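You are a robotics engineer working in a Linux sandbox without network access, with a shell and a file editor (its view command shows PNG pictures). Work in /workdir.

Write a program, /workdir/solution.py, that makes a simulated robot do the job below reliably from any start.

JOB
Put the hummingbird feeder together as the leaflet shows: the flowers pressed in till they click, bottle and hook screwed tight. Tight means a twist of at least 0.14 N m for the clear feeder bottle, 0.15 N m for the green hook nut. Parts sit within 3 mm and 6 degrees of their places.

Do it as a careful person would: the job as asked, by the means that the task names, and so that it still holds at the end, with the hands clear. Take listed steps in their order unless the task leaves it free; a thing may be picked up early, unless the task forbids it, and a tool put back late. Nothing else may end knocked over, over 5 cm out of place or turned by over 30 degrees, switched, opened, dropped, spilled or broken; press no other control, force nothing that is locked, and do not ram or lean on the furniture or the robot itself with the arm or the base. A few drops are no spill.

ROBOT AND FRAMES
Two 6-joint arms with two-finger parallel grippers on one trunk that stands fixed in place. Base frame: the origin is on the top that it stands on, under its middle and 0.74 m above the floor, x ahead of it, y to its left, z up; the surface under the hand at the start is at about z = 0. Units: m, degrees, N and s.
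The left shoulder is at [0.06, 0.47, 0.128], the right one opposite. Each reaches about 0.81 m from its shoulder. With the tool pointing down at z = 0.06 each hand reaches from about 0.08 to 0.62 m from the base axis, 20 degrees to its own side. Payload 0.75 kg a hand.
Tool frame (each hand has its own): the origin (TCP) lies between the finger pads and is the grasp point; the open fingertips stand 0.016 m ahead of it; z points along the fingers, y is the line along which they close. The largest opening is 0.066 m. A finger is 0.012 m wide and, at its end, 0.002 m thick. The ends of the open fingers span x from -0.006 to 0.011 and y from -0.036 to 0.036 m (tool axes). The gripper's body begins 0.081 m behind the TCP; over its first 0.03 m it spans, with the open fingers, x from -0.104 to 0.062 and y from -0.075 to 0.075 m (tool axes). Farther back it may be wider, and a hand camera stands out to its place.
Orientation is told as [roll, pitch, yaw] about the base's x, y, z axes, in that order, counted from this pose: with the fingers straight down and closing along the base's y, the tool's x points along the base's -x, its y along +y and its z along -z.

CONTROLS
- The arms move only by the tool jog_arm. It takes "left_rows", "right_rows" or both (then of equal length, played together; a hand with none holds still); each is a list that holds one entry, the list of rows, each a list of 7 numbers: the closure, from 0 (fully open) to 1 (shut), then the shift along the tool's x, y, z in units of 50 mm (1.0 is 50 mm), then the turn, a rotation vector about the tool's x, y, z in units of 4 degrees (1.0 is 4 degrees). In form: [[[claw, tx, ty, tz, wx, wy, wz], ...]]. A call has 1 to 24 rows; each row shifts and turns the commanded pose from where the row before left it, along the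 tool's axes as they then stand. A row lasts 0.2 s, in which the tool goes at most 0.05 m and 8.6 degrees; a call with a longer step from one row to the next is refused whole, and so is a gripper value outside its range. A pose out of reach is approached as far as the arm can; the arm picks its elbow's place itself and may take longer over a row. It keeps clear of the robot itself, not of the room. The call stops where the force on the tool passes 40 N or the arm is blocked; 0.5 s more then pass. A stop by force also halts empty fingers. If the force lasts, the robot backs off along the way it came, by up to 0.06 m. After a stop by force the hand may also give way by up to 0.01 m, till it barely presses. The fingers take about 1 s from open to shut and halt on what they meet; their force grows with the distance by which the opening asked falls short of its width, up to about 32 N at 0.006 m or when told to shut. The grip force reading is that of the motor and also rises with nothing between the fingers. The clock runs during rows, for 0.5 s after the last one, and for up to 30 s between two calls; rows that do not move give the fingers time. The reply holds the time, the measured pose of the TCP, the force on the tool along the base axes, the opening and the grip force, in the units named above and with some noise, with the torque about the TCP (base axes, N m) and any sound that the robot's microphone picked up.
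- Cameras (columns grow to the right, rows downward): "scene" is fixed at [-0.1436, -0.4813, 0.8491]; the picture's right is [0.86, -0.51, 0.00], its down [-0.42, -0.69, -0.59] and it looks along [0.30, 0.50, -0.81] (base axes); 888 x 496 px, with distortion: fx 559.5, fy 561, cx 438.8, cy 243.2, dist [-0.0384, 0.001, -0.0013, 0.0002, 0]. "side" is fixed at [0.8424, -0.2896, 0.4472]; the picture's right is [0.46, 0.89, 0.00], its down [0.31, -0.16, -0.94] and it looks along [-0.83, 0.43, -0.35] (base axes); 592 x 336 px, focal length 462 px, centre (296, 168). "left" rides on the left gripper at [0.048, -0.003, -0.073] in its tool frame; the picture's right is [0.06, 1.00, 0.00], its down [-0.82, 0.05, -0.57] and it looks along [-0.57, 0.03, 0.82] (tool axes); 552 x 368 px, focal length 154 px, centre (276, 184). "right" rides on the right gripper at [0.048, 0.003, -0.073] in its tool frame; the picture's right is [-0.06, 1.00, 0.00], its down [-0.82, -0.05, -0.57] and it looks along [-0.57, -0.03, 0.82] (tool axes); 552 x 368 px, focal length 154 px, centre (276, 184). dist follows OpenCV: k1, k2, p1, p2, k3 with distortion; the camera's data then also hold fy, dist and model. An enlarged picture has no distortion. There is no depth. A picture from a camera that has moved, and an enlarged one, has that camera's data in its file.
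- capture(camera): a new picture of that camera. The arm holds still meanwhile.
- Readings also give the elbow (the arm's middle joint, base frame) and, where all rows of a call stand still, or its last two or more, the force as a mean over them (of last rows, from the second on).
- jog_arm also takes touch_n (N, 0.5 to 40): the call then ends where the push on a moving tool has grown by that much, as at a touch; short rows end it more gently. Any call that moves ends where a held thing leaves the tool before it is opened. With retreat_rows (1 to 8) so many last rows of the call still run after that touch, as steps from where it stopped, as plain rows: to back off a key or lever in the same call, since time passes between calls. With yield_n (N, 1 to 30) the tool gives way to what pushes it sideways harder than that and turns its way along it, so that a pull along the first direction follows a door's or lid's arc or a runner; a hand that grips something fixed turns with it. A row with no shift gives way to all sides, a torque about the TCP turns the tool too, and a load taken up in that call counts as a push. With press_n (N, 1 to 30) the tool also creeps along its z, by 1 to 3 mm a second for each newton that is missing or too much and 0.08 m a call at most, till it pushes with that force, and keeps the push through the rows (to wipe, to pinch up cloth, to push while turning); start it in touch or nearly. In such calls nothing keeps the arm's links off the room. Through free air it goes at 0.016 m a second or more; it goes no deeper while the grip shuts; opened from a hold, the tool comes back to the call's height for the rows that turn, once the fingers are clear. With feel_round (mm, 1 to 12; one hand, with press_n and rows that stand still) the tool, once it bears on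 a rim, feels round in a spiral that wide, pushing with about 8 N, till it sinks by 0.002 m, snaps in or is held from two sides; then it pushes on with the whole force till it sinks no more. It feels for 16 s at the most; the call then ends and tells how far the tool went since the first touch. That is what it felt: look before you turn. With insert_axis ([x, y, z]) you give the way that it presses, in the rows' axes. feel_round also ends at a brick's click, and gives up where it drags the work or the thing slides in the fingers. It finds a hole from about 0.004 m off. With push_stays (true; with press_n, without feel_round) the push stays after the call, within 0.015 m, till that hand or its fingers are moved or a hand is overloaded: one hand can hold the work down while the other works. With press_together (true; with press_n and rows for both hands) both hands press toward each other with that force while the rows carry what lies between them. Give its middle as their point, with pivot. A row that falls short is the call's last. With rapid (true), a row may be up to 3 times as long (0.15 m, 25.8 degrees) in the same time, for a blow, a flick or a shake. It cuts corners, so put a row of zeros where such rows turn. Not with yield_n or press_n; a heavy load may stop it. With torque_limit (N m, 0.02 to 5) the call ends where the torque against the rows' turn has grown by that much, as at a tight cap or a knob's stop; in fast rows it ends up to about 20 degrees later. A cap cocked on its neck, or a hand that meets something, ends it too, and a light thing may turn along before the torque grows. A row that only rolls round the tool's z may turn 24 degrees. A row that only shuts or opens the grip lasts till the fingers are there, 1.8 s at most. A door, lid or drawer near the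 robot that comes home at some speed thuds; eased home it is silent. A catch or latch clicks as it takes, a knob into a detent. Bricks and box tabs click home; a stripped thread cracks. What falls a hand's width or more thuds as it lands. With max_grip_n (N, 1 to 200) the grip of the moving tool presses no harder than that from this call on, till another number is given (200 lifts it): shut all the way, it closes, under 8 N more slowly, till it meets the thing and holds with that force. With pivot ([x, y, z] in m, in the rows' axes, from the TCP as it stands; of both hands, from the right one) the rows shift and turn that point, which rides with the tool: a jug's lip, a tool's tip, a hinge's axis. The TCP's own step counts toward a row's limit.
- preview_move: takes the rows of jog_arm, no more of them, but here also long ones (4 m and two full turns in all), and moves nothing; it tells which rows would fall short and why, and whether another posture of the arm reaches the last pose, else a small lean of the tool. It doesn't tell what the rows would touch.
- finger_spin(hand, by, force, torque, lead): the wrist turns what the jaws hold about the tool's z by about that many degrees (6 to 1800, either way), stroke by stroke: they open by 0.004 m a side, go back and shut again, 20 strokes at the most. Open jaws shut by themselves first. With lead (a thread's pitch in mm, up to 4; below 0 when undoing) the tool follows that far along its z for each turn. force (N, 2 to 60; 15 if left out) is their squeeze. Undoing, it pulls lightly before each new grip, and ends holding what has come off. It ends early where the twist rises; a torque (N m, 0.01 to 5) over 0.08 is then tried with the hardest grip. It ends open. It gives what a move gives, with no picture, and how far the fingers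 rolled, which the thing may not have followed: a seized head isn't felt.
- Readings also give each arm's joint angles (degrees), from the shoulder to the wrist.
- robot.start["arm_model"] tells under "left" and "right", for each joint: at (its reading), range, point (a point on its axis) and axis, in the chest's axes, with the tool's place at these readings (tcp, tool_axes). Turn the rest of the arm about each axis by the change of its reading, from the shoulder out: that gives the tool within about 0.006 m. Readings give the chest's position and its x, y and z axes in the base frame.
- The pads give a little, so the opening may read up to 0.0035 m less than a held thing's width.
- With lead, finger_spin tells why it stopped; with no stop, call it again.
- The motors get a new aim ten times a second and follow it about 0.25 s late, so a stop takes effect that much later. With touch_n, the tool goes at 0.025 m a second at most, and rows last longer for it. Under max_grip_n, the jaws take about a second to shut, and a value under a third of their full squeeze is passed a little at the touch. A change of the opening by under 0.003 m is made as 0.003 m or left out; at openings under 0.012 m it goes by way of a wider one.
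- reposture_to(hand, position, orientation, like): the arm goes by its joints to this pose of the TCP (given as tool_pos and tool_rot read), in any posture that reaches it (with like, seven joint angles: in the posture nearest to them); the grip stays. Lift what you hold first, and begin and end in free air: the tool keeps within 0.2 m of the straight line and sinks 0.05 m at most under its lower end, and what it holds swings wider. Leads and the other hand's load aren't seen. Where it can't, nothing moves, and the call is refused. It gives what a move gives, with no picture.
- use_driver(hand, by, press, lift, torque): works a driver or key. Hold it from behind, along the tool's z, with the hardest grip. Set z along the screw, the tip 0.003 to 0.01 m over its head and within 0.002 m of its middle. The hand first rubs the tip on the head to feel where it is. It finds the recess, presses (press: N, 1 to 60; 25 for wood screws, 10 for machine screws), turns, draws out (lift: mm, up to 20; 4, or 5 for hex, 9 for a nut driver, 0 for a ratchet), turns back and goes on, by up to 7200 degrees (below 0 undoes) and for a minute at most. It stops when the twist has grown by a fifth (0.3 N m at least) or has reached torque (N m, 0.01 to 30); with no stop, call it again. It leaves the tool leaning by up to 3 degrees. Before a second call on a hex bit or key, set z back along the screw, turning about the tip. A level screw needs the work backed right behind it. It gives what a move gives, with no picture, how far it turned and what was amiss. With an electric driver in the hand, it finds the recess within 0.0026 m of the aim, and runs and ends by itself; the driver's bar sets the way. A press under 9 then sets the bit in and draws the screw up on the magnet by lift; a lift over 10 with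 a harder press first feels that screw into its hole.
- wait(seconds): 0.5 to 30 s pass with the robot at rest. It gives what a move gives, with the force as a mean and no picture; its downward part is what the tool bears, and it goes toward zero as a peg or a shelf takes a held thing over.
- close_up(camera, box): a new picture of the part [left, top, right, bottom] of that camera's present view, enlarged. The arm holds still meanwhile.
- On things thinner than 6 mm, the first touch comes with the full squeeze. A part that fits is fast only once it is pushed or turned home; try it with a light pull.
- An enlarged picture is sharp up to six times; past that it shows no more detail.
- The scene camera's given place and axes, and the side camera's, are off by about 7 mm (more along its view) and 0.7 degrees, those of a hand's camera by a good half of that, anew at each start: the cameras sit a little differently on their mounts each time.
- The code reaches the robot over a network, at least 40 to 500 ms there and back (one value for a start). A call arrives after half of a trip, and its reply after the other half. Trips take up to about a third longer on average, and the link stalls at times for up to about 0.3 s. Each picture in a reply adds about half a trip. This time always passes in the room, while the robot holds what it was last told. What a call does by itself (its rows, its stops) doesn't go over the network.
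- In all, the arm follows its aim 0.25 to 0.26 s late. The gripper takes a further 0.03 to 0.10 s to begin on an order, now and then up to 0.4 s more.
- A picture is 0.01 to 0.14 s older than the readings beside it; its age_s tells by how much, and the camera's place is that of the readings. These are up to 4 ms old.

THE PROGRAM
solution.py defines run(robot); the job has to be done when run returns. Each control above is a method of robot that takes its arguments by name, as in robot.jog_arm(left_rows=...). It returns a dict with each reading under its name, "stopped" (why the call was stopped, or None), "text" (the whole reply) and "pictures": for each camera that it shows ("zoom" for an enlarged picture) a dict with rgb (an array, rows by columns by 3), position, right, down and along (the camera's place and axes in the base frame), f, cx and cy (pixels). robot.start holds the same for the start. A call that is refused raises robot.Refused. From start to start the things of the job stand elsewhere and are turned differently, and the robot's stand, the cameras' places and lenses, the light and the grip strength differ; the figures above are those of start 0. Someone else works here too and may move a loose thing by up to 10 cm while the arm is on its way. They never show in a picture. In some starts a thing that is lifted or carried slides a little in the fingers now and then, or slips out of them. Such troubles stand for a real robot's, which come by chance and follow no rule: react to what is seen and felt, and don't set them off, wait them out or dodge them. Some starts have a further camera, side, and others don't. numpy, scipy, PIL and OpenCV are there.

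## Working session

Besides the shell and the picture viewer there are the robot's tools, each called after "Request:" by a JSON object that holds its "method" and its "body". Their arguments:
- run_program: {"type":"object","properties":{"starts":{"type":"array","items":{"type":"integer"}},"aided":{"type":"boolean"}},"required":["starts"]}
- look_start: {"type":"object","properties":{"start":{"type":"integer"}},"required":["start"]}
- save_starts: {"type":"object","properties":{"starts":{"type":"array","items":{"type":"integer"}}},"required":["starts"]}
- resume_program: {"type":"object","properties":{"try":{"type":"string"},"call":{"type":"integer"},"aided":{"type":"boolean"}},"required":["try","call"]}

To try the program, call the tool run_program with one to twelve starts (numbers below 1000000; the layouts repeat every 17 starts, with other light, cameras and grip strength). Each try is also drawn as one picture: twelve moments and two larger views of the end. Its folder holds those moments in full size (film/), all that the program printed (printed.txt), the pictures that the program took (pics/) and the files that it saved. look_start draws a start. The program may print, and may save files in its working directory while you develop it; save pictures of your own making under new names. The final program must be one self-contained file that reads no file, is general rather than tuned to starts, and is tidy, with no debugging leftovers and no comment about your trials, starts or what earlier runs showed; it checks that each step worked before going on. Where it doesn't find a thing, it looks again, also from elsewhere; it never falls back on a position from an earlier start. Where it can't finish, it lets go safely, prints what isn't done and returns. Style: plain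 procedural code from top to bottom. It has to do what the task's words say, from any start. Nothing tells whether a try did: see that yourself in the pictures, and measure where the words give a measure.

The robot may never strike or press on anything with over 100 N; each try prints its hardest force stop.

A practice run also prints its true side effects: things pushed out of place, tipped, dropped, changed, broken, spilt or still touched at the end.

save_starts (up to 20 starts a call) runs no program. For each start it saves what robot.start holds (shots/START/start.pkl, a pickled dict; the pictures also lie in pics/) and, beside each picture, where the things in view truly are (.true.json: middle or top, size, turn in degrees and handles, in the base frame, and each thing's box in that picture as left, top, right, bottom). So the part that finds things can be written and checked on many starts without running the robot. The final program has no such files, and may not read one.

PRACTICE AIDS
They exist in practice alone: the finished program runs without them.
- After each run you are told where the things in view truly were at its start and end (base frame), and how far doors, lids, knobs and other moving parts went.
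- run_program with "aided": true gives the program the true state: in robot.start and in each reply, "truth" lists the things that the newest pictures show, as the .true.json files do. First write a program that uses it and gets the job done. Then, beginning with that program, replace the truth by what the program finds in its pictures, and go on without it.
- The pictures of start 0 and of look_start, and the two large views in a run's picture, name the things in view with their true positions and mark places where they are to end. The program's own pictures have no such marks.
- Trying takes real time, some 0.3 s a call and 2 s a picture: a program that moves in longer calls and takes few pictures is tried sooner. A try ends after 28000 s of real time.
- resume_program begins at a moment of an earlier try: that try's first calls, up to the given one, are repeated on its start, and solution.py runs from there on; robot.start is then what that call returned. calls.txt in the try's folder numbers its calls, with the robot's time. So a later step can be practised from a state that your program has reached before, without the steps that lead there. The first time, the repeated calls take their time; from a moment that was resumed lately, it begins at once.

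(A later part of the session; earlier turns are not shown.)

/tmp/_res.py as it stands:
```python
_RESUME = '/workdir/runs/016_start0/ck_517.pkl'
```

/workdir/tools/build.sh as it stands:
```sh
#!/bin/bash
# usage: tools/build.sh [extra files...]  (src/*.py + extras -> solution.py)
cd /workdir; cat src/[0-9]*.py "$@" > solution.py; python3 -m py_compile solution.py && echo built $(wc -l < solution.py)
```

```bash
cd /workdir && cat src/65_handle*; cat tools/drop.py tools/resume2.sh tools/resume.sh
```

```text
# ---------------------------------------------------------------- handling parts

# How wide the fingers open for a part, how wide it is between them, and how far they sink round it.
GRIPS = {"dish": (0.048, 0.035, 0.016), "ring": (0.016, 0.006, 0.016), "flower": (0.04, 0.026, 0.009),
         "bottle": (FULL_OPENING, 0.051, 0.04), "roof": (0.04, 0.0215, 0.014), "nut": (0.04, 0.024, 0.02)}
STUD_GRIP = (0.03, 0.007, 0.012)
BOTTLE_GRIP, NUT_GRIP, HOOK_GRIP = 0.105, 0.0205, 0.0375
# How far the hand may lean with its fingertips near the top, and how far a part may be tilted for its usual holds.
MOST_LEAN = 38
MOST_TILT = {"dish": 20, "ring": 30, "flower": 60, "bottle": 100, "roof": 30, "nut": 15}


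def tip_hold(height, yaw, lean):
    """The tool in a part's frame, with its fingertips round the part's axis and no lower than that height."""
    return pose(UP * (height + 5 * MM * np.sin(np.radians(abs(lean)))), tilted(yaw, lean)) @ pose(-PAD)


def axial_holds(height, yaws):
    """Holds in which the wrist rolls about the part's axis."""
    return [(0.0, pose(UP * height, tilted(yaw, 0))) for yaw in yaws]


BOTTLE_HOLDS = [(0.1 * abs(lean - 15), tip_hold(0.1, yaw, lean)) for yaw in range(0, 360, 15) for lean in (0, 15, 30, 45)]


def take(cell, arm, shape, holds, grip=None):
    """Grip a part with the easiest of these (cost, tool in the part's frame) holds, and lift it."""
    name = shape["name"]
    opening, width, above = arm["gripping"] = grip or GRIPS[name]
    tools = [settled(cell["at"][name]) @ hold for _, hold in holds]
    choices = [(cost + 40 * abs(tool[2, 1]), tool) for (cost, _), tool in zip(holds, tools)]
    cylinders = obstacles(cell, name)
    k = easiest(arm, choices, opening, cylinders, above + 0.025)
    if crowding(hand_balls(opening) * [1, 1, 1, 1, 0], choices[k][1], cylinders[cylinders[:, 4] < 1]) > 3 * MM:
        raise Trouble(f"there is no room to grip the {name}")
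    set_opening(arm, opening)
    travel(cell, arm, within_reach(arm, shifted(choices[k][1], UP * (above + 0.025))), LOW)
    for height in (above + 0.004, 0.004, 0.0, 0.0):
        goal = shifted(settled(follow_part(cell, arm, shape)) @ holds[k][1], UP * height)
        off = place(goal, PAD) - place(true_pose(arm), PAD)
        if height == 0.0 and size(off[:2]) < 1.2 * MM and abs(off[2]) < 1.5 * MM:
            break
        if size(off) > 4 * MM:
            move(arm, goal, step=0.012)
        trim(arm, goal, PAD, *((1.5 * MM, 2.5 * MM) if height else (0.8 * MM, 1.2 * MM)), tries=2 if height else 5)
    set_opening(arm, 0.0)
    jog(arm, still(arm, 2))
    if abs(arm["width"] - width) > 4 * MM:
        let_go(arm, opening, above + 0.02)
        raise Trouble(f"the fingers did not close on the {name}")
    stood = cell["at"].pop(name)
    arm.update(held=(shape, inverse(true_pose(arm)) @ settled(stood)), held_width=arm["width"], taken_at=stood)
    move(arm, within_reach(arm, shifted(true_pose(arm), UP * 0.022)), step=0.006)
    check_held(arm)


def let_go(arm, opening, height):
    set_opening(arm, opening)
    arm["held"] = None
    rise(arm, height)


def foot(shape, where):
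    """The height of a part's lowest point."""
    return min(where[2, 3], place(where, shape["edges"][:, :3])[:, 2].min())


def put_down(cell, arm, point):
    """Stand the held part on the bare top, as upright as the hand can lean."""
    shape, hold = arm["held"]
    opening, _, above = arm["gripping"]
    lean = turn_of(swing(hold[2, :3], -UP)) * (shape["solids"][:, 3].max() < 0.1)
    resting = pose(rotation=turn(unit(lean) * max(0.0, size(lean) - np.radians(MOST_LEAN))))
    choices = [(0.0, pose(point - UP * foot(shape, resting), spin(yaw)) @ resting @ inverse(hold)) for yaw in range(0, 360, 15)]
    goal = choices[easiest(arm, choices, opening, obstacles(cell), 0.03)][1]
    travel(cell, arm, shifted(goal, UP * 0.008), 0.025)
    measure_held(arm, look(arm, extent(*held_parts(arm)[0])))
    touch_down(arm, foot(*held_parts(arm)[0]) + 4 * MM)
    ease_off(arm, true_pose(arm))
    if foot(*held_parts(arm)[0]) > 0.015:
        raise Trouble(f"the {shape['name']} did not get down to the top")
    cell["at"][shape["name"]] = held_parts(arm)[0][1]
    let_go(arm, opening, above + 0.02)


def aim_over(cell, arm, seat, height, tolerance, tries):
    """Bring the held part that high over its seat (in the dish's frame). Only the ring is turned to suit it."""
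    shape, where = held_parts(arm)[0]
    target = shifted(cell["at"]["dish"] @ seat, UP * height)
    if shape is not RING:
        target = pose(target[:3, 3], swing(where[:3, 2], target[:3, 2]) @ where[:3, :3])
    goal, lead = target @ inverse(arm["held"][1]), arm["held"][1][:3, 3]
    if size(target[:3, 3] - where[:3, 3]) > 4 * MM:
        move(arm, goal, step=0.012)
    trim(arm, goal, lead, flat=tolerance, tall=1.6 * MM, tries=tries)


def line_up(cell, arm, seat, heights, tolerance):
    """Bring the held part over its seat, lower and lower, till it is seen to be in line."""
    for height in heights + heights[-1:] * 3:
        last = height == heights[-1]
        aim_over(cell, arm, seat, height, tolerance * (0.8 if last else 1.5), 7 if last else 2)
        off = check_both(cell, arm, seat)
        if last and size(off[:2]) < tolerance:
            break
    return off


def enter(cell, arm, seat, mouth, tolerance):
    """Let the held part down into its opening, whose mouth is that high over the seat; lift and try again if it misses."""
    where = cell["at"]["dish"] @ seat
    allowing = inverse(cell["at"]["dish"]) @ shifted(where, -arc_drift(arm, where[:3, 3]))
    for _ in range(8):
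        off = line_up(cell, arm, allowing, [mouth + 3 * MM], tolerance)
        touch_down(arm, off[2] - mouth + 4 * MM)
        off = check_both(cell, arm, seat)
        if off[2] < mouth - 1.6 * MM:
            return off
        sink(arm, -5 * MM)
    raise Trouble(f"the {arm['held'][0]['name']} did not go in")


def carry_over(cell, arm, seats, height):
    """Carry the held part to the easiest of these (cost, seat) choices, and stop that far above it. Returns the seat."""
    choices = [(cost, upright(cell["at"]["dish"]) @ seat @ inverse(arm["held"][1])) for cost, seat in seats]
    k = easiest(arm, choices, GRIPS[arm["held"][0]["name"]][0], obstacles(cell), height)
    cell["seat"] = seats[k][1]
    travel(cell, arm, within_reach(arm, shifted(choices[k][1], UP * height)), LOW)
    check_both(cell, arm, seats[k][1])
    return seats[k][1]


def add_to_feeder(cell, shape, seat):
    cell["fitted"].append((shape, seat))
    cell.update(feeder=joined(cell["feeder"], shape, seat), loose=None, seat=None)


# ---------------------------------------------------------------- screwing

TIGHT = 0.23


def with_room_to_roll(cell, arm, height):
    """Seats at that height, each with a cost that grows as the wrist has less room to roll clockwise from it."""
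    seats = [pose(UP * height, spin(yaw)) for yaw in range(0, 360, 15)]
    tools = [upright(cell["at"]["dish"]) @ seat @ inverse(arm["held"][1]) for seat in seats]
    return [(6 * roll_sense(arm) * posture(arm, tool)[0][ROLL], seat) for tool, seat in zip(tools, seats)]


def regrip(arm, height, degrees=None, beside=0.0):
    """Open, roll the wrist (all the way back, if not told) and grip the part on the feeder anew along its axis."""
    shape, where = held_parts(arm)[0]
    set_opening(arm, GRIPS[shape["name"]][0])
    for rolled in (False, True):
        goal = pose(where[:3, 3] + UP * height, tilted(heading(true_pose(arm)[:3, 1]) - 90, 0)) @ pose((-beside, 0, 0))
        if size(difference(true_pose(arm), goal) * [1, 1, 1, 0.05, 0.05, 0]) > 4 * MM:
            move(arm, goal, step=0.008)
        if not rolled:
            roll(arm, roll_room(arm) - 335 if degrees is None else degrees, 16)
    trim(arm, goal, flat=1.4 * MM, tall=1.8 * MM, tilt=1.3, tries=5)
    set_opening(arm, 0.0)
    arm.update(held=(shape, inverse(true_pose(arm)) @ where), held_width=arm["width"])


def run_down(cell, arm, seat, grip_height, force):
    """Turn the held part clockwise, stroke by stroke, till it is felt and seen to have met its seat."""
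    before = np.inf
    for _ in range(7):
        stance, met = true_pose(arm), False
        while roll_room(arm) > 30 and not met:
            bear_down(arm, stance, force, 2)
            met = roll(arm, min(roll_room(arm), 130), 6, torque_limit=0.08)["stopped"] or twist(arm) > 0.12
        ease_off(arm, stance)
        height = check_both(cell, arm, seat)[2]
        if height < 1.5 * MM and (met or height > before - 0.7 * MM):
            return
        before = height
        regrip(arm, grip_height)
    raise Trouble(f"the {arm['held'][0]['name']} did not screw down")


def tighten(arm, force):
    """Twist in small steps, pressing ever harder so that the feeder cannot turn along. Returns whether it got tight."""
    stance, twists, tight = true_pose(arm), [0.0], False
    bear_down(arm, stance, force)
    while not tight and roll_room(arm) > 3 and len(twists) < 24:
        roll(arm, min(roll_room(arm), 2.0 if twists[-1] > 0.14 else 4.0), 1.5)
        twists.append(twist(arm))
        tight = np.mean(twists[-2:]) > TIGHT or len(twists) > 10 and np.mean(twists[-6:]) > 0.85 * TIGHT
        bear_down(arm, stance, force + min(sum(t > 0.14 for t in twists), 5), 0 if tight else 1)
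    ease_off(arm, stance)
    return tight


# ---------------------------------------------------------------- making room to work

# How far from an arm's shoulder the feeder may stand for that arm to fit each part.
WORKING_REACH = {"ring": 0.63, "flower": 0.56, "bottle": 0.55, "roof": 0.595, "nut": 0.512}
NUT_CLEARANCE = 0.155


def breadth(cell, name):
    return max(row[2] for row in BULK["ring" if name == "dish" and cell["fitted"] else name]) * MM


def room_on_top(cell, but):
    """For each place of the map, how far the bare top reaches round it once these parts are gone."""
    bare = cell["bare"].copy()
    for name, where in cell["at"].items():
        distance = np.linalg.norm(MAP[..., :2] - where[:2, 3], axis=-1)
        radius = breadth(cell, name)
        bare = bare | (distance < radius + 0.012) if name in but else bare & (distance > radius)
    bare = cv2.morphologyEx(np.uint8(bare), cv2.MORPH_CLOSE, np.ones((3, 3)))
    return cv2.distanceTransform(np.pad(bare, 1), cv2.DIST_L2, 5)[1:-1, 1:-1] * MAP_PITCH


def unfitness(cell, points):
    """By how much the feeder would stand amiss at these places for the arms to fit the parts that are left."""
    lacks = [0.125 - np.linalg.norm(points[..., :2], axis=-1), points[..., 0] - cell["span"][1] + 0.06]
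    for name, reach in WORKING_REACH.items():
        if name in cell["at"] or holder(cell, name):
            lacks.append(stretch(holder(cell, name) or nearest_arm(cell, cell["at"][name][:3, 3], True), points) - reach)
    return np.max(lacks, axis=0)


def best_place(near, lack):
    """The place of the map that lacks least, and is nearest to a point."""
    costs = np.linalg.norm(MAP - near * [1, 1, 0], axis=-1) + 20 * lack
    return MAP[np.unravel_index(costs.argmin(), costs.shape)]


def put_aside(cell, arm, keep_off=()):
    """Stand the held part on a free place near where it was taken, away from these (place, distance) pairs."""
    radius = breadth(cell, arm["held"][0]["name"])
    lack = np.maximum(max(radius + 0.015, 0.045) - room_on_top(cell, ()), 0) + np.maximum(stretch(arm, MAP) - 0.47, 0)
    lack += np.maximum(MAP[..., 0] - cell["span"][1] + max(radius, 0.04), 0) + np.maximum(0.05 - MAP[..., 0], 0)
    keep_off = [*keep_off, (np.zeros(3), 0.15), (arm["points"][1], 0.26)]
    keep_off += [(cell["at"][name][:3, 3], 0.13) for name in ("bottle", "dish") if name in cell["at"]]
    for point, distance in keep_off:
        lack += np.maximum(distance - np.linalg.norm(MAP[..., :2] - point[:2], axis=-1), 0)
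    put_down(cell, arm, best_place(arm["taken_at"][:3, 3], lack))


def stand_up(cell, arm, shape):
    """Take a part that lies with the hand leaning one way, and put it down with the hand leaning the other way."""
    where = cell["at"][shape["name"]]
    middle = place(where, UP * FALLS[shape["name"]][2]) - UP * 2 * MM
    holds = [inverse(where) @ pose(middle, tilted(heading(where[:3, 2]) + yaw, lean)) @ pose(-PAD)
             for yaw in range(0, 360, 10) for lean in (MOST_LEAN, -MOST_LEAN)]
    take(cell, arm, shape, [(angle_between(hold[:3, 2], -UP) + 100 * abs(hold[2, 1]), hold) for hold in holds])
    put_aside(cell, arm)


def find_to_take(cell, shape):
    """Find a part with the empty hand that is nearest to it, and stand it up if need be. Returns that arm."""
    for _ in range(4):
        arm = nearest_arm(cell, find(cell, shape)[:3, 3])
        if arm["hand"] != cell["working"]:
            find(cell, shape, arm)
        if tilt_of(cell["at"][shape["name"]]) < MOST_TILT[shape["name"]]:
            return call_up(cell, arm)
        stand_up(cell, call_up(cell, arm), shape)
    raise Trouble(f"the {shape['name']} would not stand")


def can_take(cell, name):
    """Whether a part stands within reach of an empty hand."""
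    return name in cell["at"] and stretch(nearest_arm(cell, cell["at"][name][:3, 3]), cell["at"][name][:3, 3]) < 0.57


def move_nut(cell, feeder_places):
    """Stand the nut where a hand can come straight down on it past the roof."""
    holds = [(0.1 * abs(lean), tip_hold(4 * MM, yaw, lean)) for yaw in range(0, 360, 30) for lean in (0, 20, 35, -20)]
    arm = find_to_take(cell, NUT)
    take(cell, arm, NUT, holds)
    put_aside(cell, arm, [(point, NUT_CLEARANCE + 0.02) for point in feeder_places])


def move_feeder(cell):
    """Stand the feeder where the arms can work on it."""
    gone = ("dish", "nut") if can_take(cell, "nut") else ("dish",)
    stood = cell["at"]["dish"][:3, 3]
    point = best_place(stood, np.maximum(unfitness(cell, MAP) + 0.012, 0) + np.maximum(0.092 - room_on_top(cell, gone), 0))
    if "nut" in gone and size(cell["at"]["nut"][:2, 3] - point[:2]) < 0.11:
        move_nut(cell, [point, stood])
    arm = find_to_take(cell, cell["feeder"])
    if unfitness(cell, cell["at"]["dish"][:3, 3]) < -0.006:
        return
    fitted = [shape["name"] for shape, _ in cell["fitted"]]
    if "roof" in fitted:
        holds = [(0.1 * lean, tip_hold(NUT_SEAT + 2.5 * MM, yaw, lean)) for yaw in range(0, 360, 30) for lean in (0, 20)]
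        take(cell, arm, cell["feeder"], holds, STUD_GRIP)
    elif "bottle" in fitted:
        take(cell, arm, cell["feeder"], [(cost, pose(UP * BOTTLE_SEAT) @ hold) for cost, hold in BOTTLE_HOLDS], GRIPS["bottle"])
    else:
        take(cell, arm, cell["feeder"], [(0.0, tip_hold(30 * MM, yaw, 0)) for yaw in range(0, 360, 90)])
    put_down(cell, arm, point)


def make_room(cell):
    """Move the feeder and the nut if they stand amiss for what is left to do. Returns whether they did."""
    far = unfitness(cell, cell["at"]["dish"][:3, 3]) > 0 and can_take(cell, "dish")
    if far:
        move_feeder(cell)
    near = can_take(cell, "nut") and size(cell["at"]["nut"][:2, 3] - cell["at"]["dish"][:2, 3]) < NUT_CLEARANCE
    if near:
        move_nut(cell, [cell["at"]["dish"][:3, 3]])
    return far or near


def fetch(cell, shape, holds):
    """Find a part and take it, unless a hand holds it already, with room made to fit it. Returns the arm that has it."""
    arm = holder(cell, shape["name"])
    if arm:
        make_room(cell)
        return call_up(cell, arm)
    arm = find_to_take(cell, shape)
    if make_room(cell):
        arm = find_to_take(cell, shape)
    take(cell, arm, shape, holds)
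    return arm
# dev: let held parts go at chosen moments. _DROPS = [(name, 'lift'|fraction of the carry|'over')]
_travel0, _enter0, _follow0 = travel, enter, follow
def _drop(arm):
    _DROPS.pop(0); set_opening(arm, arm['width'] + .007); set_opening(arm, 0.0); jog(arm, still(arm, 3)); _say('!! DROPPED', true_pose(arm)[:3, 3] * 1e3); raise Trouble('dropped')
def _due(arm): return _DROPS[0][1] if _DROPS and arm['held'] and arm['held'][0]['name'] == _DROPS[0][0] and _S.get('fails', 0) == 0 else None
def follow(arm, path, **o):
    d = _due(arm)
    if isinstance(d, float) and _sys._getframe(1).f_code.co_name == 'travel':
        _follow0(arm, path[:max(1, int(len(path) * d))], rest=0); _drop(arm)
    _follow0(arm, path, **o)
    if d == 'lift': _drop(arm)
_touch0 = touch_down
def touch_down(arm, depth):
    if _due(arm) == 'over': _drop(arm)
    return _touch0(arm, depth)
_succeeds0 = succeeds
def succeeds(action, cell, *d):
    _S['fails'] = cell['failures']
    if len(cell['fitted']) >= globals().get('_UNTIL', 9): raise SystemExit
    return _succeeds0(action, cell, *d)
#!/bin/bash
# usage: tools/resume2.sh rundir call 'python line' [extras after debug]  -> resume build with drops
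echo "_RESUME = '/workdir/runs/$1/ck_$2.pkl'" > /tmp/_res.py; echo "_DROPS = []" >> /tmp/_res.py; echo "$3" >> /tmp/_res.py; shift 3; /workdir/tools/build.sh /workdir/tools/debug.py /workdir/tools/drop.py "$@" /tmp/_res.py
#!/bin/bash
# usage: tools/resume.sh rundir call [extra]   -> builds a dev solution that resumes from that checkpoint
echo "_RESUME = '/workdir/runs/$1/ck_$2.pkl'" > /tmp/_res.py; shift 2; /workdir/tools/build.sh "$@" /workdir/tools/debug.py /tmp/_res.py
```

```bash
cd /workdir && cat tools/debug.py | head -120; cat tools/steps.sh; ls runs/021_start17; tools/resume2.sh 021_start17 53 "_DROPS=[('ring',0.5),('flower',0.5),('flower','lift'),('flower','over')]; _UNTIL=5"
```

```text
# ======== DEV WRAPPER (not part of the final program)
import pickle as _pk, traceback as _tb, re as _re, sys as _sys
np.set_printoptions(precision=1, suppress=True, linewidth=200)
_S = {'n': 0, 'call': 0, 'views': [], 'fits': [], 'truth': {}, 'log': [], 't': 0.0}
def _say(*a):
    _S['log'].append(f"[{_S['call']} {_S['t']:.0f}s] " + ' '.join(str(x) for x in a))
def _track(T):
    K = _S.setdefault('known', {})
    for t in T:
        c = np.array(t['centre']); old = K.setdefault(t['name'], [])
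        if not any(size(c - o) < .006 for o in old):
            _say('   TRUTH', t['name'], c * 1e3, 'yaw', t.get('yaw'), 'tilt', t.get('tilt'))
            if 'flower' in t['name']: old.append(c)
            else: old[:] = [c]
class _Robot:
    def __init__(s, r): s._r = r; s.start = r.start; s.Refused = r.Refused
    def __getattr__(s, k):
        f = getattr(s._r, k)
        def g(**kw):
            r = f(**kw); _S['call'] += 1; _S['t'] = r.get('clock', _S['t'])
            if r.get('truth'): _S['truth'] = r['truth']; _track(r['truth'])
            opts = {a: b for a, b in kw.items() if not a.endswith('_rows') and a not in ('camera', 'box', 'insert_axis')}
            txt = r.get('text', '')
            extra = [l for l in txt.split('\n') if not _re.match(r'\s*(clock|left|right|chest)[ _:]', l) and l.strip()]
            if k not in ('capture', 'close_up') and (set(opts) - {'max_grip_n'} or r.get('stopped') or 'sound' in txt.lower() or 'heard' in txt.lower()):
                h = kw.get('hand') or ('left' if 'left_rows' in kw else 'right')
                _say('  CALL', k, opts, 'stopped:', r.get('stopped'), 'F', r.get(h + '_ft_force'), 'M', r.get(h + '_moment'), 'w', r.get(h + '_width'), '|', ' / '.join(extra)[:400])
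            for l in txt.split('\n'):
                if 'out of reach' in l: _say('  SHORT', l[:6], l[l.find(':'):][:150])
            _S['last'] = r
            return r
        return g
_look, _fit, _level, _check, _trim, _find_mount, _run = look, fit, level, check_both, trim, find_mount, run
def look(arm, around=None):
    v = _look(arm, around); _S['n'] += 1; v['n'] = _S['n']
    _S['views'].append(dict(n=_S['n'], call=_S['call'], hand=arm['hand'], pic=_S['last']['pictures'].get('zoom') or _S['last']['pictures'][arm['hand']], camera=v['camera'], balance=arm['balance'],
        hidden=np.packbits(v['hidden'] > .5), mount=arm['mount'], width=arm['width'], truth=_S['last'].get('truth'), fits=[], by=_sys._getframe(1).f_code.co_name))
    return v
def fit(shape, where, view, reaches, slack, others=(), prior=None, by_colour=False):
    w, sh = _fit(shape, where, view, reaches, slack, others, prior, by_colour)
    if 'n' in view and not by_colour and reaches[-1] <= 1:
        _S['views'][view['n'] - 1]['fits'].append((shape['name'], where, w, sh, [(s['name'], t) for s, t in others], slack, {k: v for k, v in shape.items() if k != 'guide'} if shape['name'] == 'dish' else None))
        d = difference(where if prior is None else prior, w)
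        _say(f"v{view['n']} fit {shape['name']} {sh:.2f} moved", d[:3] * 1e3, np.degrees(d[3:]), 'at', w[:3, 3] * 1e3, f'tilt {angle_between(w[:3,2],UP):.1f}')
    return w, sh
def level(arm, shape, where, height):
    w = _level(arm, shape, where, height)
    if w is where: _say('   GATED', shape['name'], where[:3, 3] * 1e3, f'tilt {tilt_of(where):.1f}')
    return w
def check_both(cell, arm, seat):
    off = _check(cell, arm, seat); _say('   OFF', off * 1e3, f"rel tilt {angle_between(held_parts(arm)[0][1][:3,2], cell['at']['dish'][:3,2]):.1f}", 'offsets', np.degrees(arm['offsets'])); return off
def trim(arm, goal, point=(0.0, 0.0, TIP), *a, **k):
    c = _S['call']; e0 = place(goal, point) - place(true_pose(arm), point); ok = _trim(arm, goal, point, *a, **k)
    _say('   trim', ok, _S['call'] - c, e0 * 1e3, '->', (place(goal, point) - place(true_pose(arm), point)) * 1e3); return ok
def find_mount(arm):
    ok = _find_mount(arm); _say('mount', arm['hand'], ok, difference(arm['given_mount'], arm['mount'])[:3] * 1e3); return ok
_inspect = inspect
def inspect(cell, arm, shape, seat):
    f = _inspect(cell, arm, shape, seat); _say('   INSPECT', shape['name'], None if f is None else ((f[:3, 3] - seat[:3, 3]) * 1e3, round(angle_between(f[:3, 2], UP), 1))); return f
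def _freeze(cell, name=None, args=()):
    c = {k: v for k, v in cell.items() if k not in ('robot', 'arms', 'feeder', 'fitted')}
    c['fitted'] = [(s['name'], t) for s, t in cell['fitted']]
    c['arms'] = {h: {k: ((v[0]['name'], v[1]) if k == 'held' and v else v) for k, v in a.items() if k != 'robot'} for h, a in cell['arms'].items()}
    c['side'] = 'side' in cell['robot'].start['pictures']
    c['_entry'] = (name, [('arm', x['hand']) if isinstance(x, dict) and 'hand' in x else ('shape', x['name']) if isinstance(x, dict) else ('v', x) for x in args])
    _pk.dump(c, open(f"ck_{_S['call']}.pkl", 'wb'))
def _thaw(robot, path):
    c = _pk.load(open(path, 'rb')); c['robot'] = robot; c.setdefault('surveyed', True); c.setdefault('failures', 0); c.setdefault('seat', None); [a.setdefault('leeway', 0.0) for a in c['arms'].values()]; c.setdefault('loose', None); c.setdefault('span', (-0.07, 0.31)); c.setdefault('working', 'right'); c.setdefault('bare', np.ones(MAP.shape[:2], bool)); f, c['fitted'], c['feeder'] = c['fitted'], [], DISH
    robot.start = {**robot.start, 'pictures': {k: None for k in ('scene', 'side')[:1 + c['side']]}}
    for n, t in f: add_to_feeder(c, SHAPES[n], t)
    for a in c['arms'].values():
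        a['robot'] = robot
        if a['held']: a['held'] = (SHAPES[a['held'][0]], a['held'][1])
    return c
def _named(name):
    f = globals()[name]
    def g(*a, **k):
        _say('==', name, *[x['name'] if 'name' in x else x.get('hand', '') for x in a if isinstance(x, dict)])
        if name.startswith('put_') and name not in ('put_down', 'put_aside'): _freeze(a[0])
        elif name in ('screw_nut',): _freeze(a[0], name, a[1:])
        try: return f(*a, **k)
        except Trouble as e: _say('!! TROUBLE in', name, e); raise
    globals()[name] = g
_follow = follow; _S['follow'] = []
def follow(arm, path, **o):
    q, p = arm['joints'], arm['play']; _S['aims'] = None; r = _follow(arm, path, **o)
    _S['follow'].append(dict(call=_S['call'], t=_S['t'], by=_sys._getframe(1).f_code.co_name, hand=arm['hand'], q=q, play=p, asked=path[-1] - q, cmd=_S['aims'][-1] - q - p, went=arm['joints'] - q, J=chain(arm, q)[1])); return r
_drive = drive
def drive(arm, aims, rest=2, **o):
    _S['aims'] = aims; return _drive(arm, aims, rest, **o)
_shift_aim, _roll = shift_aim, roll
def _f(v, n=2): return ' '.join(f'{x:.{n}f}' for x in v)
def _report(what, arm, p, q):
    tau = -chain(arm, arm['joints'])[1].T @ np.r_[arm['force'], arm['moment']]
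    _say(f'   {what} went', _f((true_pose(arm)[:3, 3] - p[:3, 3]) * 1e3, 1), f'tilt {angle_between(true_pose(arm)[:3,2], p[:3,2]):.1f}', 'F', _f(arm['force'], 0), f"Mz {arm['moment'][2]:.2f} | play", _f(np.degrees(arm['play'])), '| tau', _f(tau), f"w {arm['width']*1e3:.1f}")
def shift_aim(arm, change):
    p = true_pose(arm); q = arm['joints']; r = _shift_aim(arm, change); _report('sink:' + _sys._getframe(1).f_code.co_name[:4], arm, p, q); return r
def roll(arm, degrees, pace, **o):
    p = true_pose(arm); q = arm['joints']; r = _roll(arm, degrees, pace, **o); _report(f'sink:ROLL {degrees:.0f}/{np.degrees(arm["joints"]-q)[5]:.0f} {"STOP" if r["stopped"] else ""}', arm, p, q); return r
for _n in list(globals()):
    if _n.startswith('put_') or _n in ('get_clear', 'find_to_take', 'stand_up', 'measure_fallen') or _n in ('find', 'take', 'carry_over', 'let_go', 'look_from_above', 'screw_nut', 'move_nut', 'move_feeder', 'recover', 'press_flower', 'tighten', 'regrip', 'rehearse_roof'): _named(_n)
STEPS = [(n, globals()[f.__name__]) for n, f in STEPS]
_measure_held = measure_held
def measure_held(arm, view):
    h = arm['held'][1]; ok = _measure_held(arm, view); d = difference(h, arm['held'][1])
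    if not ok or size(d[:3]) > 2.5 * MM or size(d[3:] - h[:3, 2] * (d[3:] @ h[:3, 2])) > .06: _say('   SLIDE', arm['held'][0]['name'], ok, d[:3] * 1e3, np.degrees(d[3:]), f"w {arm['width']*1e3:.1f}", _sys._getframe(2).f_code.co_name)
    return ok
def run(robot):
    try:
        if '_RESUME' in globals():
            _S['call'] = int(_re.findall(r'ck_(\d+)', _RESUME)[0]); cell = _thaw(_Robot(robot), _RESUME); name, args = cell.pop('_entry', (None, ()))
            if name: globals()[name](cell, *[cell['arms'][x] if k == 'arm' else SHAPES[x] if k == 'shape' else x for k, x in args])
            assemble(cell)
        else: _run(_Robot(robot))
    except SystemExit: pass
    except Exception: _say(_tb.format_exc()); print(_tb.format_exc()[-600:])
    finally:
        open('log.txt', 'w').write('\n'.join(_S['log']) + '\n'); _pk.dump(_S['views'], open('views.pkl', 'wb')); _pk.dump(_S['follow'], open('follow.pkl', 'wb'))
#!/bin/bash
# usage: steps.sh rundir  -> step list with call numbers, troubles and inspections
grep -E '!!|== (put|move|press|rec|tighten)|INSPECT|leant|stopped: [^N]' /workdir/runs/$1/log.txt | grep -v 'torque_limit' | sed -e 's/array//' -e 's/  */ /g' -e 's/== //' | cut -c1-${W:-110} | tr '\n' ';'; echo
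calls.txt
ck_102.pkl
ck_156.pkl
ck_202.pkl
ck_267.pkl
ck_299.pkl
ck_388.pkl
ck_439.pkl
ck_53.pkl
film
film.png
follow.pkl
log.txt
pics
printed.txt
solution.py
views.pkl
built 2057
```

Request:
{"method": "resume_program", "body": {"try": "021_start17", "call": 53, "aided": true}}

```text
start 17: the program ran to its end; ended at 409 s after 262 calls; force stops 1, the hardest at 45 N; side effects: none; picture: runs/024_start17/film.png
truly, at the start (base frame, m): red feeder dish middle [0.17, 0.014, 0.02], turned -99.0 degrees; green perch ring middle [0.043, 0.22, 0.006], turned -77.0 degrees; red feeder roof middle [0.229, 0.209, 0.017], turned -92.0 degrees; yellow feeder flower middle [0.016, -0.122, 0.019], turned -85.0 degrees; yellow feeder flower middle [0.021, -0.182, 0.019], turned -85.0 degrees; yellow feeder flower middle [0.075, -0.117, 0.019], turned -85.0 degrees; yellow feeder flower middle [0.08, -0.177, 0.019], turned -85.0 degrees; clear feeder bottle middle [0.057, -0.248, 0.086], turned -85.0 degrees; green hook nut middle [0.15, -0.093, 0.026], turned -113.0 degrees; leaflet middle [0.449, 0.256, 0.133], turned -80.0 degrees; drying board middle [0.051, -0.183, 0.009], turned -85.0 degrees
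truly, at the end (base frame, m): red feeder dish middle [0.169, 0.013, 0.02], turned -101.0 degrees; green perch ring middle [0.17, 0.013, 0.012], turned -105.0 degrees; red feeder roof middle [0.229, 0.209, 0.017], turned -92.0 degrees; yellow feeder flower middle [0.19, -0.02, 0.036], turned -128.0 degrees; yellow feeder flower middle [0.136, -0.009, 0.036], turned -98.0 degrees; yellow feeder flower middle [0.201, 0.034, 0.036], turned -99.0 degrees; yellow feeder flower middle [0.148, 0.045, 0.036], turned -9.0 degrees; clear feeder bottle middle [0.058, -0.251, 0.086], turned -84.0 degrees; green hook nut middle [0.155, -0.162, 0.026], turned -150.0 degrees; drying board middle [0.051, -0.186, 0.009], turned -84.0 degrees; leaflet middle [0.449, 0.256, 0.133], turned -80.0 degrees
Trouble: the left arm was stopped on its way.
calls 315 views 79 clock 408.5
```

```bash
cd /workdir && W=200 tools/steps.sh 024_start17; grep -nE 'DROPPED|GATED|SHORT|TROUBLE|TRUTH|== ' runs/024_start17/log.txt | cut -c1-150 | head -80; cat runs/024_start17/printed.txt | head
```

```text
[53 0s] put_ring ;[71 100s] CALL jog_arm {} stopped: stopped in row 2 (left hand): the force on the tool passed its limit at 45 N (the readings are from after the stop); the commanded pose is now the measured one F [0.;[71 100s] !! TROUBLE in take the left arm was stopped on its way;[71 100s] !! TROUBLE in put_ring the left arm was stopped on its way;[71 100s] recover ;[77 108s] put_ring ;[130 172s] INSPECT ring (([ 0.2, -0.2, -0.4]), 0.1);[130 172s] put_flower ;[166 222s] INSPECT flower (([-0.1, -0.2, 0.1]), 0.8);[167 222s] INSPECT flower (([ 0.1, 0.1, -0.2]), 0.6);[167 222s] put_flower ;[236 309s] INSPECT flower (([ 0.2, -0.1, 0.6]), 0.5);[237 309s] INSPECT flower (([-0. , -0.1, 0.3]), 0.4);[237 309s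] put_flower ;[274 359s] INSPECT flower (([ 0.1, -0.2, 0.3]), 0.4);[275 359s] INSPECT flower (([-0. , 0. , -0.1]), 0.5);[275 359s] put_flower ;[314 408s] INSPECT flower (([-0.2, -0.1, 0. ]), 0.6);[315 408s] INSPECT flower (([-0. , 0.1, -0. ]), 0.6);
1:[53 0s] == put_ring 
2:[53 0s] == find_to_take  ring
3:[53 0s] == find  ring
4:[54 76s]    TRUTH red feeder dish [170.  14.  20.] yaw -99.0 tilt 0
5:[54 76s]    TRUTH green perch ring [ 43. 220.   6.] yaw -77.0 tilt 0
6:[54 76s]    TRUTH red feeder roof [229. 209.  17.] yaw -92.0 tilt 0
7:[54 76s]    TRUTH yellow feeder flower [  16. -122.   19.] yaw -85.0 tilt 0
8:[54 76s]    TRUTH yellow feeder flower [  21. -182.   19.] yaw -85.0 tilt 0
9:[54 76s]    TRUTH yellow feeder flower [  75. -117.   19.] yaw -85.0 tilt 0
10:[54 76s]    TRUTH yellow feeder flower [  80. -177.   19.] yaw -85.0 tilt 0
11:[54 76s]    TRUTH clear feeder bottle [  57. -248.   86.] yaw -85.0 tilt 0
12:[54 76s]    TRUTH green hook nut [ 155. -162.   26.] yaw -150.0 tilt 0
13:[54 76s]    TRUTH leaflet [449. 256. 133.] yaw -80.0 tilt 0
14:[54 76s]    TRUTH drying board [  51. -183.    9.] yaw -85.0 tilt 0
15:[55 78s] == look_from_above  left ring
18:[59 85s] == take  left ring
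25:[71 100s] !! TROUBLE in take the left arm was stopped on its way
26:[71 100s] !! TROUBLE in put_ring the left arm was stopped on its way
27:[71 100s] == recover 
28:[71 100s] == get_clear 
29:[74 104s] == find  dish left
30:[74 104s] == look_from_above  left dish
34:[77 108s] == put_ring 
35:[77 108s] == find_to_take  ring
36:[77 108s] == find  ring
37:[77 108s] == look_from_above  left ring
40:[80 112s] == take  left ring
48:[96 132s]    TRUTH green perch ring [ 42. 214.   7.] yaw -75.0 tilt 0
49:[98 135s]    TRUTH green perch ring [ 41. 213.  27.] yaw -76.0 tilt 1
52:[99 135s] == carry_over  left
53:[100 139s]    TRUTH green perch ring [170.  13.  64.] yaw -103.0 tilt 1
57:[102 141s]    TRUTH green perch ring [173.  13.  48.] yaw -103.0 tilt 0
62:[106 145s]    TRUTH green perch ring [170.  13.  38.] yaw -103.0 tilt 0
75:[115 154s]    TRUTH green perch ring [170.  13.  22.] yaw -103.0 tilt 0
80:[120 160s]    TRUTH green perch ring [170.  13.  15.] yaw -103.0 tilt 0
87:[127 168s] == let_go left
91:[130 172s] == put_flower 
92:[130 172s] == find_to_take  flower
93:[130 172s] == find  flower
94:[132 180s] == look_from_above  right flower
97:[135 185s] == take  right flower
105:[149 201s]    TRUTH yellow feeder flower [  75. -116.   41.] yaw -85.0 tilt 0
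107:[150 201s] == carry_over  right
108:[151 204s]    TRUTH yellow feeder flower [214.  25.  59.] yaw -97.0 tilt 1
114:[153 206s]    TRUTH yellow feeder flower [202.  37.  48.] yaw -97.0 tilt 0
119:[157 211s]    TRUTH yellow feeder flower [201.  35.  42.] yaw -97.0 tilt 1
127:[162 217s]    TRUTH yellow feeder flower [201.  33.  36.] yaw -97.0 tilt 1
131:[163 219s] == let_go right
138:[167 222s] == put_flower 
139:[167 222s] == find_to_take  flower
140:[167 222s] == find  flower
141:[167 222s] == look_from_above  right flower
144:[170 226s] == take  right flower
152:[182 239s]    TRUTH yellow feeder flower [  80. -177.   41.] yaw -85.0 tilt 0
154:[183 239s] == carry_over  right
155:[184 243s]    TRUTH yellow feeder flower [150.  43.  62.] yaw -8.0 tilt 0
159:[186 245s]    TRUTH yellow feeder flower [147.  46.  49.] yaw -8.0 tilt 1
164:[190 251s]    TRUTH yellow feeder flower [148.  45.  42.] yaw -7.0 tilt 1
217:[232 303s]    TRUTH yellow feeder flower [148.  45.  36.] yaw -8.0 tilt 0
221:[233 306s] == let_go right
228:[237 309s] == put_flower 
229:[237 309s] == find_to_take  flower
230:[237 309s] == find  flower
231:[237 309s] == look_from_above  right flower
234:[241 317s] == take  right flower
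243:[257 337s]    TRUTH yellow feeder flower [  20. -184.   40.] yaw -85.0 tilt 0
245:[258 337s] == carry_over  right
246:[259 340s]    TRUTH yellow feeder flower [137. -13.  59.] yaw -98.0 tilt 1
250:[261 342s]    TRUTH yellow feeder flower [138.  -7.  48.] yaw -98.0 tilt 1
255:[265 347s]    TRUTH yellow feeder flower [137. -10.  42.] yaw -97.0 tilt 1
263:[270 353s]    TRUTH yellow feeder flower [138.  -9.  35.] yaw -97.0 tilt 0
267:[271 356s] == let_go right
274:[275 359s] == put_flower 
275:[275 359s] == find_to_take  flower
276:[275 359s] == find  flower
277:[275 359s] == look_from_above  right flower
281:[278 363s] == take  right flower
290:[296 384s]    TRUTH yellow feeder flower [  16. -126.   39.] yaw -84.0 tilt 0
292:[297 384s] == carry_over  right
293:[298 388s]    TRUTH yellow feeder flower [191. -21.  61.] yaw -128.0 tilt 1
Trouble: the left arm was stopped on its way.
calls 315 views 79 clock 408.5
```

```bash
cd /workdir && sed -n 15,48p runs/024_start17/log.txt | cut -c1-330; grep -n -A12 '== take  left ring' runs/021_start17/log.txt | cut -c1-200; sed -n 58,75p runs/024_start17/calls.txt | cut -c1-200; sed -n 165,217p runs/024_start17/log.txt | grep -E 'OFF|sink' | cut -c1-170
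```

```text
[55 78s] == look_from_above  left ring
[59 85s] v2 fit ring 0.72 moved [-0.1  1.5 -0.9] [-1.6  1.2  0. ] at [ 32.9 208.5  -0.9] tilt 2.0
[59 85s] v2 fit ring 0.75 moved [-0.1  1.5 -0.9] [-1.7  1.2 -0.7] at [ 32.9 208.5  -0.9] tilt 2.1
[59 85s] == take  left ring
[62 90s] v3 fit ring 0.89 moved [-0.4  0.8  0.4] [-0.2 -0.2 -0.1] at [ 40.4 219.7   0.5] tilt 0.3
[63 92s]    trim True 0 [-1.2 -0.3 -0.2] -> [-1.2 -0.3 -0.2]
[64 92s] v4 fit ring 0.87 moved [-0.2  0.   0. ] [ 0.  -0.1  0.3] at [ 39.8 220.5   0.1] tilt 0.2
[65 94s]    trim True 0 [ 0.9 -1.1  0.6] -> [ 0.9 -1.1  0.6]
[66 94s] v5 fit ring 0.82 moved [ 0.  -0.1 -1. ] [ 0.5 -0.5 -0.1] at [ 39.6 220.4  -0.9] tilt 0.8
[71 100s]   CALL jog_arm {} stopped: stopped in row 2 (left hand): the force on the tool passed its limit at 45 N (the readings are from after the stop); the commanded pose is now the measured one F [0.0, -1.2, 4.7] M [0.09, 0.14, 0.03] w 0.0156 | stops so far: 1, the hardest at 45 N / stopped in row 2 (left hand): the force on 
[71 100s] !! TROUBLE in take the left arm was stopped on its way
[71 100s] !! TROUBLE in put_ring the left arm was stopped on its way
[71 100s] == recover 
[71 100s] == get_clear 
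[74 104s] == find  dish left
[74 104s] == look_from_above  left dish
[77 108s] v7 fit dish 0.92 moved [ 4.8 -1.8  1. ] [ 0.2  0.4 -2.6] at [165.3  15.8   1. ] tilt 0.4
[77 108s] v7 fit dish 0.92 moved [ 4.8 -1.8  1. ] [0.2 0.4 1.2] at [165.3  15.8   1. ] tilt 0.4
[77 108s] v7 fit dish 0.92 moved [-5.2  0.2  1. ] [0.2 0.4 1.2] at [165.3  15.8   1. ] tilt 0.4
[77 108s] == put_ring 
[77 108s] == find_to_take  ring
[77 108s] == find  ring
[77 108s] == look_from_above  left ring
[80 112s] v9 fit ring 0.72 moved [ 0.9  0.8 -0.2] [0.3 0.1 2.7] at [ 37.  218.   -0.2] tilt 0.3
[80 112s] v9 fit ring 0.76 moved [ 0.9  0.8 -0.3] [0.2 0.1 0.3] at [ 37.  218.   -0.3] tilt 0.3
[80 112s] == take  left ring
[83 118s] v10 fit ring 0.85 moved [ 1.1 -0.   0.3] [-0.4  0.   0.1] at [ 38.6 217.1   0.3] tilt 0.4
[84 119s]    trim True 0 [ 0.8 -0.8  0.5] -> [ 0.8 -0.8  0.5]
[85 119s] v11 fit ring 0.85 moved [ 0.1 -0.2  0. ] [-0.1 -0.1  0. ] at [ 38.8 217.7   0. ] tilt 0.3
[87 122s]    trim True 1 [-0.6 -1.9  2.5] -> [ 0.7  0.9 -2. ]
[88 122s] v12 fit ring 0.74 moved [-0.1  0.  -0.9] [ 0.2 -0.7  0. ] at [ 38.6 218.2  -0.9] tilt 0.7
[94 130s]    trim False 5 [ 0.6 -2.1  0.3] -> [ 0.2 -1.8  0.3]
[95 130s] v13 fit ring 0.84 moved [ 0.1  0.1 -0. ] [ 0.2 -0.  -0. ] at [ 38.  217.9  -0.6] tilt 0.6
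[96 132s]    TRUTH green perch ring [ 42. 214.   7.] yaw -75.0 tilt 0
59:[59 85s] == take  left ring
60-[62 90s] v19 fit ring 0.87 moved [-0.3  0.3  0.6] [-0.2 -0.2 -0.1] at [ 40.  219.4   0.7] tilt 0.3
61-[63 92s]    trim True 0 [ 0.2 -1.   0.1] -> [ 0.2 -1.   0.1]
62-[64 92s] v20 fit ring 0.89 moved [ 0.1 -0.1  0.1] [ 0.  -0.1 -0.1] at [ 39.8 220.2   0.2] tilt 0.2
63-[65 93s]    trim True 0 [ 0.2 -1.2  0.2] -> [ 0.2 -1.2  0.2]
64-[66 93s] v21 fit ring 0.90 moved [-0.   0.2 -0. ] [ 0.   0.1 -0.1] at [ 39.7 220.3   0.1] tilt 0.0
65-[70 99s]    trim True 4 [-0.2 -0.5 -3.9] -> [-0.3 -0.1  0.6]
66-[71 99s] v22 fit ring 0.85 moved [-0.1 -0.1  0.2] [ 0.  0. -0.] at [ 39.6 220.1   0.3] tilt 0.1
67-[73 101s]    trim True 2 [-1.4  1.5  0.8] -> [-0.1 -0.3  0.2]
68-[76 106s]    TRUTH green perch ring [ 41. 223.  26.] yaw -77.0 tilt 0
69-[77 106s] v23 fit ring 0.87 moved [-0.1  1.2 -0.1] [ 0.2 -0.  -1.3] at [ 38.7 222.6  20.1] tilt 0.2
70-[77 106s] == carry_over  left
71-[78 109s]    TRUTH green perch ring [155.  20.  59.] yaw -98.0 tilt 1
58 85.5 s capture
59 85.8 s close_up
60 87.8 s jog_arm
61 90.3 s jog_arm
62 90.5 s close_up
63 92.1 s jog_arm
64 92.3 s close_up
65 93.9 s jog_arm
66 94.2 s close_up
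67 95.6 s jog_arm
68 96.9 s jog_arm
69 98.1 s jog_arm
70 99.4 s jog_arm
71 100.4 s jog_arm
72 101.4 s jog_arm
73 102.5 s jog_arm
74 104.5 s jog_arm
75 108.0 s jog_arm
[190 251s]    sink:sink went 0.7 -1.2 -3.2 tilt 0.5 F -0 1 5 Mz -0.02 | play 0.07 1.11 -0.31 0.09 -0.04 -0.18 | tau -0.29 2.46 1.35 0.21 -0.11 0.04 w 25.0
[191 251s]    OFF [0.4 0.9 6.8] rel tilt 0.8 offsets [ 0.  -0.6 -0.5  3.2  2.1  0.2]
[192 254s]    sink:sink went -0.8 -0.6 3.3 tilt 0.2 F -0 3 -1 Mz 0.00 | play 0.04 -1.11 0.07 -0.09 -0.36 0.11 | tau -0.40 -0.45 0.46 -0.04 0.70 0.00 w 25.0
[194 255s]    OFF [-0.3  0.6 11.1] rel tilt 0.6 offsets [ 0.  -0.6 -0.5  3.2  2.1  0.2]
[195 258s]    sink:sink went 0.8 -0.4 -3.1 tilt 0.3 F -0 -4 3 Mz 0.02 | play 0.09 1.07 0.02 -0.01 0.27 0.16 | tau 0.05 1.45 -0.00 0.09 -0.80 0.01 w 25.0
[196 260s]    sink:sink went 0.0 -0.0 -0.0 tilt 0.1 F -1 -3 5 Mz -0.05 | play 0.04 1.29 -0.09 0.12 0.25 0.03 | tau -0.10 2.33 0.59 0.18 -0.76 -0.02 w 25.0
[197 260s]    OFF [0.6 1.8 7.8] rel tilt 0.9 offsets [ 0.  -0.6 -0.5  3.2  2.1  0.2]
[198 263s]    sink:sink went -0.5 -0.1 3.9 tilt 0.1 F -0 4 -1 Mz -0.05 | play -0.01 -1.07 0.28 0.07 -0.25 0.10 | tau -0.32 -0.28 0.69 0.02 0.80 -0.03 w 25.0
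[206 272s]    OFF [-0.2  1.  11.9] rel tilt 0.7 offsets [ 0.  -0.6 -0.5  3.2  2.1  0.2]
[208 273s]    OFF [-0.2  0.8 11.5] rel tilt 0.6 offsets [ 0.  -0.6 -0.5  3.2  2.1  0.2]
[212 278s]    OFF [ 0.7  1.2 10.8] rel tilt 0.9 offsets [ 0.  -0.6 -0.5  3.2  2.1  0.2]
[215 280s]    OFF [ 0.2  1.4 10.5] rel tilt 0.6 offsets [ 0.  -0.6 -0.5  3.2  2.1  0.2]
[216 282s]    sink:sink went -0.4 -2.5 -4.2 tilt 1.2 F -0 -4 2 Mz 0.00 | play 0.08 0.77 0.47 -0.04 -0.62 0.09 | tau 0.29 0.99 -0.33 0.12 -0.86 -0.02 w 25.0
[217 284s]    sink:sink went 0.1 0.4 -0.0 tilt 0.2 F -0 -1 8 Mz -0.07 | play 0.06 1.21 0.16 0.05 0.07 0.05 | tau -0.06 3.86 1.68 0.43 -0.58 -0.02 w 25.0
[218 284s]    OFF [ 0.1 -0.1  6.4] rel tilt 1.5 offsets [ 0.  -0.6 -0.5  3.2  2.1  0.2]
[219 287s]    sink:sink went -0.9 -0.6 4.1 tilt 0.5 F 0 7 -0 Mz 0.01 | play 0.03 -0.59 -0.29 -0.11 0.38 0.11 | tau -0.35 0.15 1.37 0.13 1.24 0.03 w 25.0
[222 290s]    OFF [ 0.4  0.7 10.8] rel tilt 0.6 offsets [ 0.  -0.5 -0.5  3.2  2.1  0.2]
[223 292s]    sink:sink went 0.3 -3.2 -4.8 tilt 1.0 F -0 -3 1 Mz 0.03 | play 0.10 1.09 -0.45 -0.19 -0.07 0.41 | tau 0.13 0.17 -0.47 -0.04 -0.51 0.01 w 25.0
[224 294s]    sink:sink went 0.0 0.0 -0.1 tilt 0.0 F -0 -3 0 Mz 0.03 | play 0.10 1.14 -0.29 -0.14 -0.05 0.09 | tau -0.04 -0.04 -0.52 -0.12 -0.45 0.01 w 25.0
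[225 295s]    sink:sink went 0.0 0.0 -0.1 tilt 0.0 F -0 -3 0 Mz -0.01 | play 0.10 1.14 -0.29 -0.14 -0.04 0.09 | tau 0.10 0.00 -0.50 -0.09 -0.47 -0.02 w 25.0
[226 296s]    sink:sink went 0.0 0.0 -0.2 tilt 0.0 F -0 -2 0 Mz 0.01 | play 0.10 1.14 -0.30 -0.14 -0.01 0.08 | tau 0.12 0.01 -0.47 -0.04 -0.44 -0.01 w 25.0
[227 296s]    OFF [ 0.4 -0.9  5.7] rel tilt 1.2 offsets [ 0.  -0.6 -0.5  3.2  2.1  0.2]
[228 298s]    sink:sink went 0.1 -1.1 -3.5 tilt 0.5 F -0 -2 0 Mz 0.02 | play 0.12 1.03 -0.21 -0.16 0.06 0.06 | tau 0.03 0.08 -0.43 -0.08 -0.43 0.00 w 25.0
[229 299s]    sink:sink went 0.0 -0.1 -0.3 tilt 0.1 F 0 -0 1 Mz -0.04 | play 0.09 1.12 -0.24 -0.05 0.05 0.01 | tau 0.06 0.35 0.11 0.03 -0.12 -0.02 w 25.0
[230 300s]    sink:sink went -0.1 -0.4 -0.1 tilt 0.0 F 0 -0 0 Mz -0.02 | play 0.08 1.25 -0.45 -0.05 0.15 -0.04 | tau 0.06 0.17 -0.02 -0.01 -0.14 0.00 w 25.0
[231 302s]    sink:sink went -0.1 -0.1 -0.2 tilt 0.1 F -0 1 0 Mz 0.04 | play 0.08 1.11 -0.25 -0.08 0.10 0.05 | tau -0.19 0.33 0.39 -0.01 0.21 0.05 w 25.0
```

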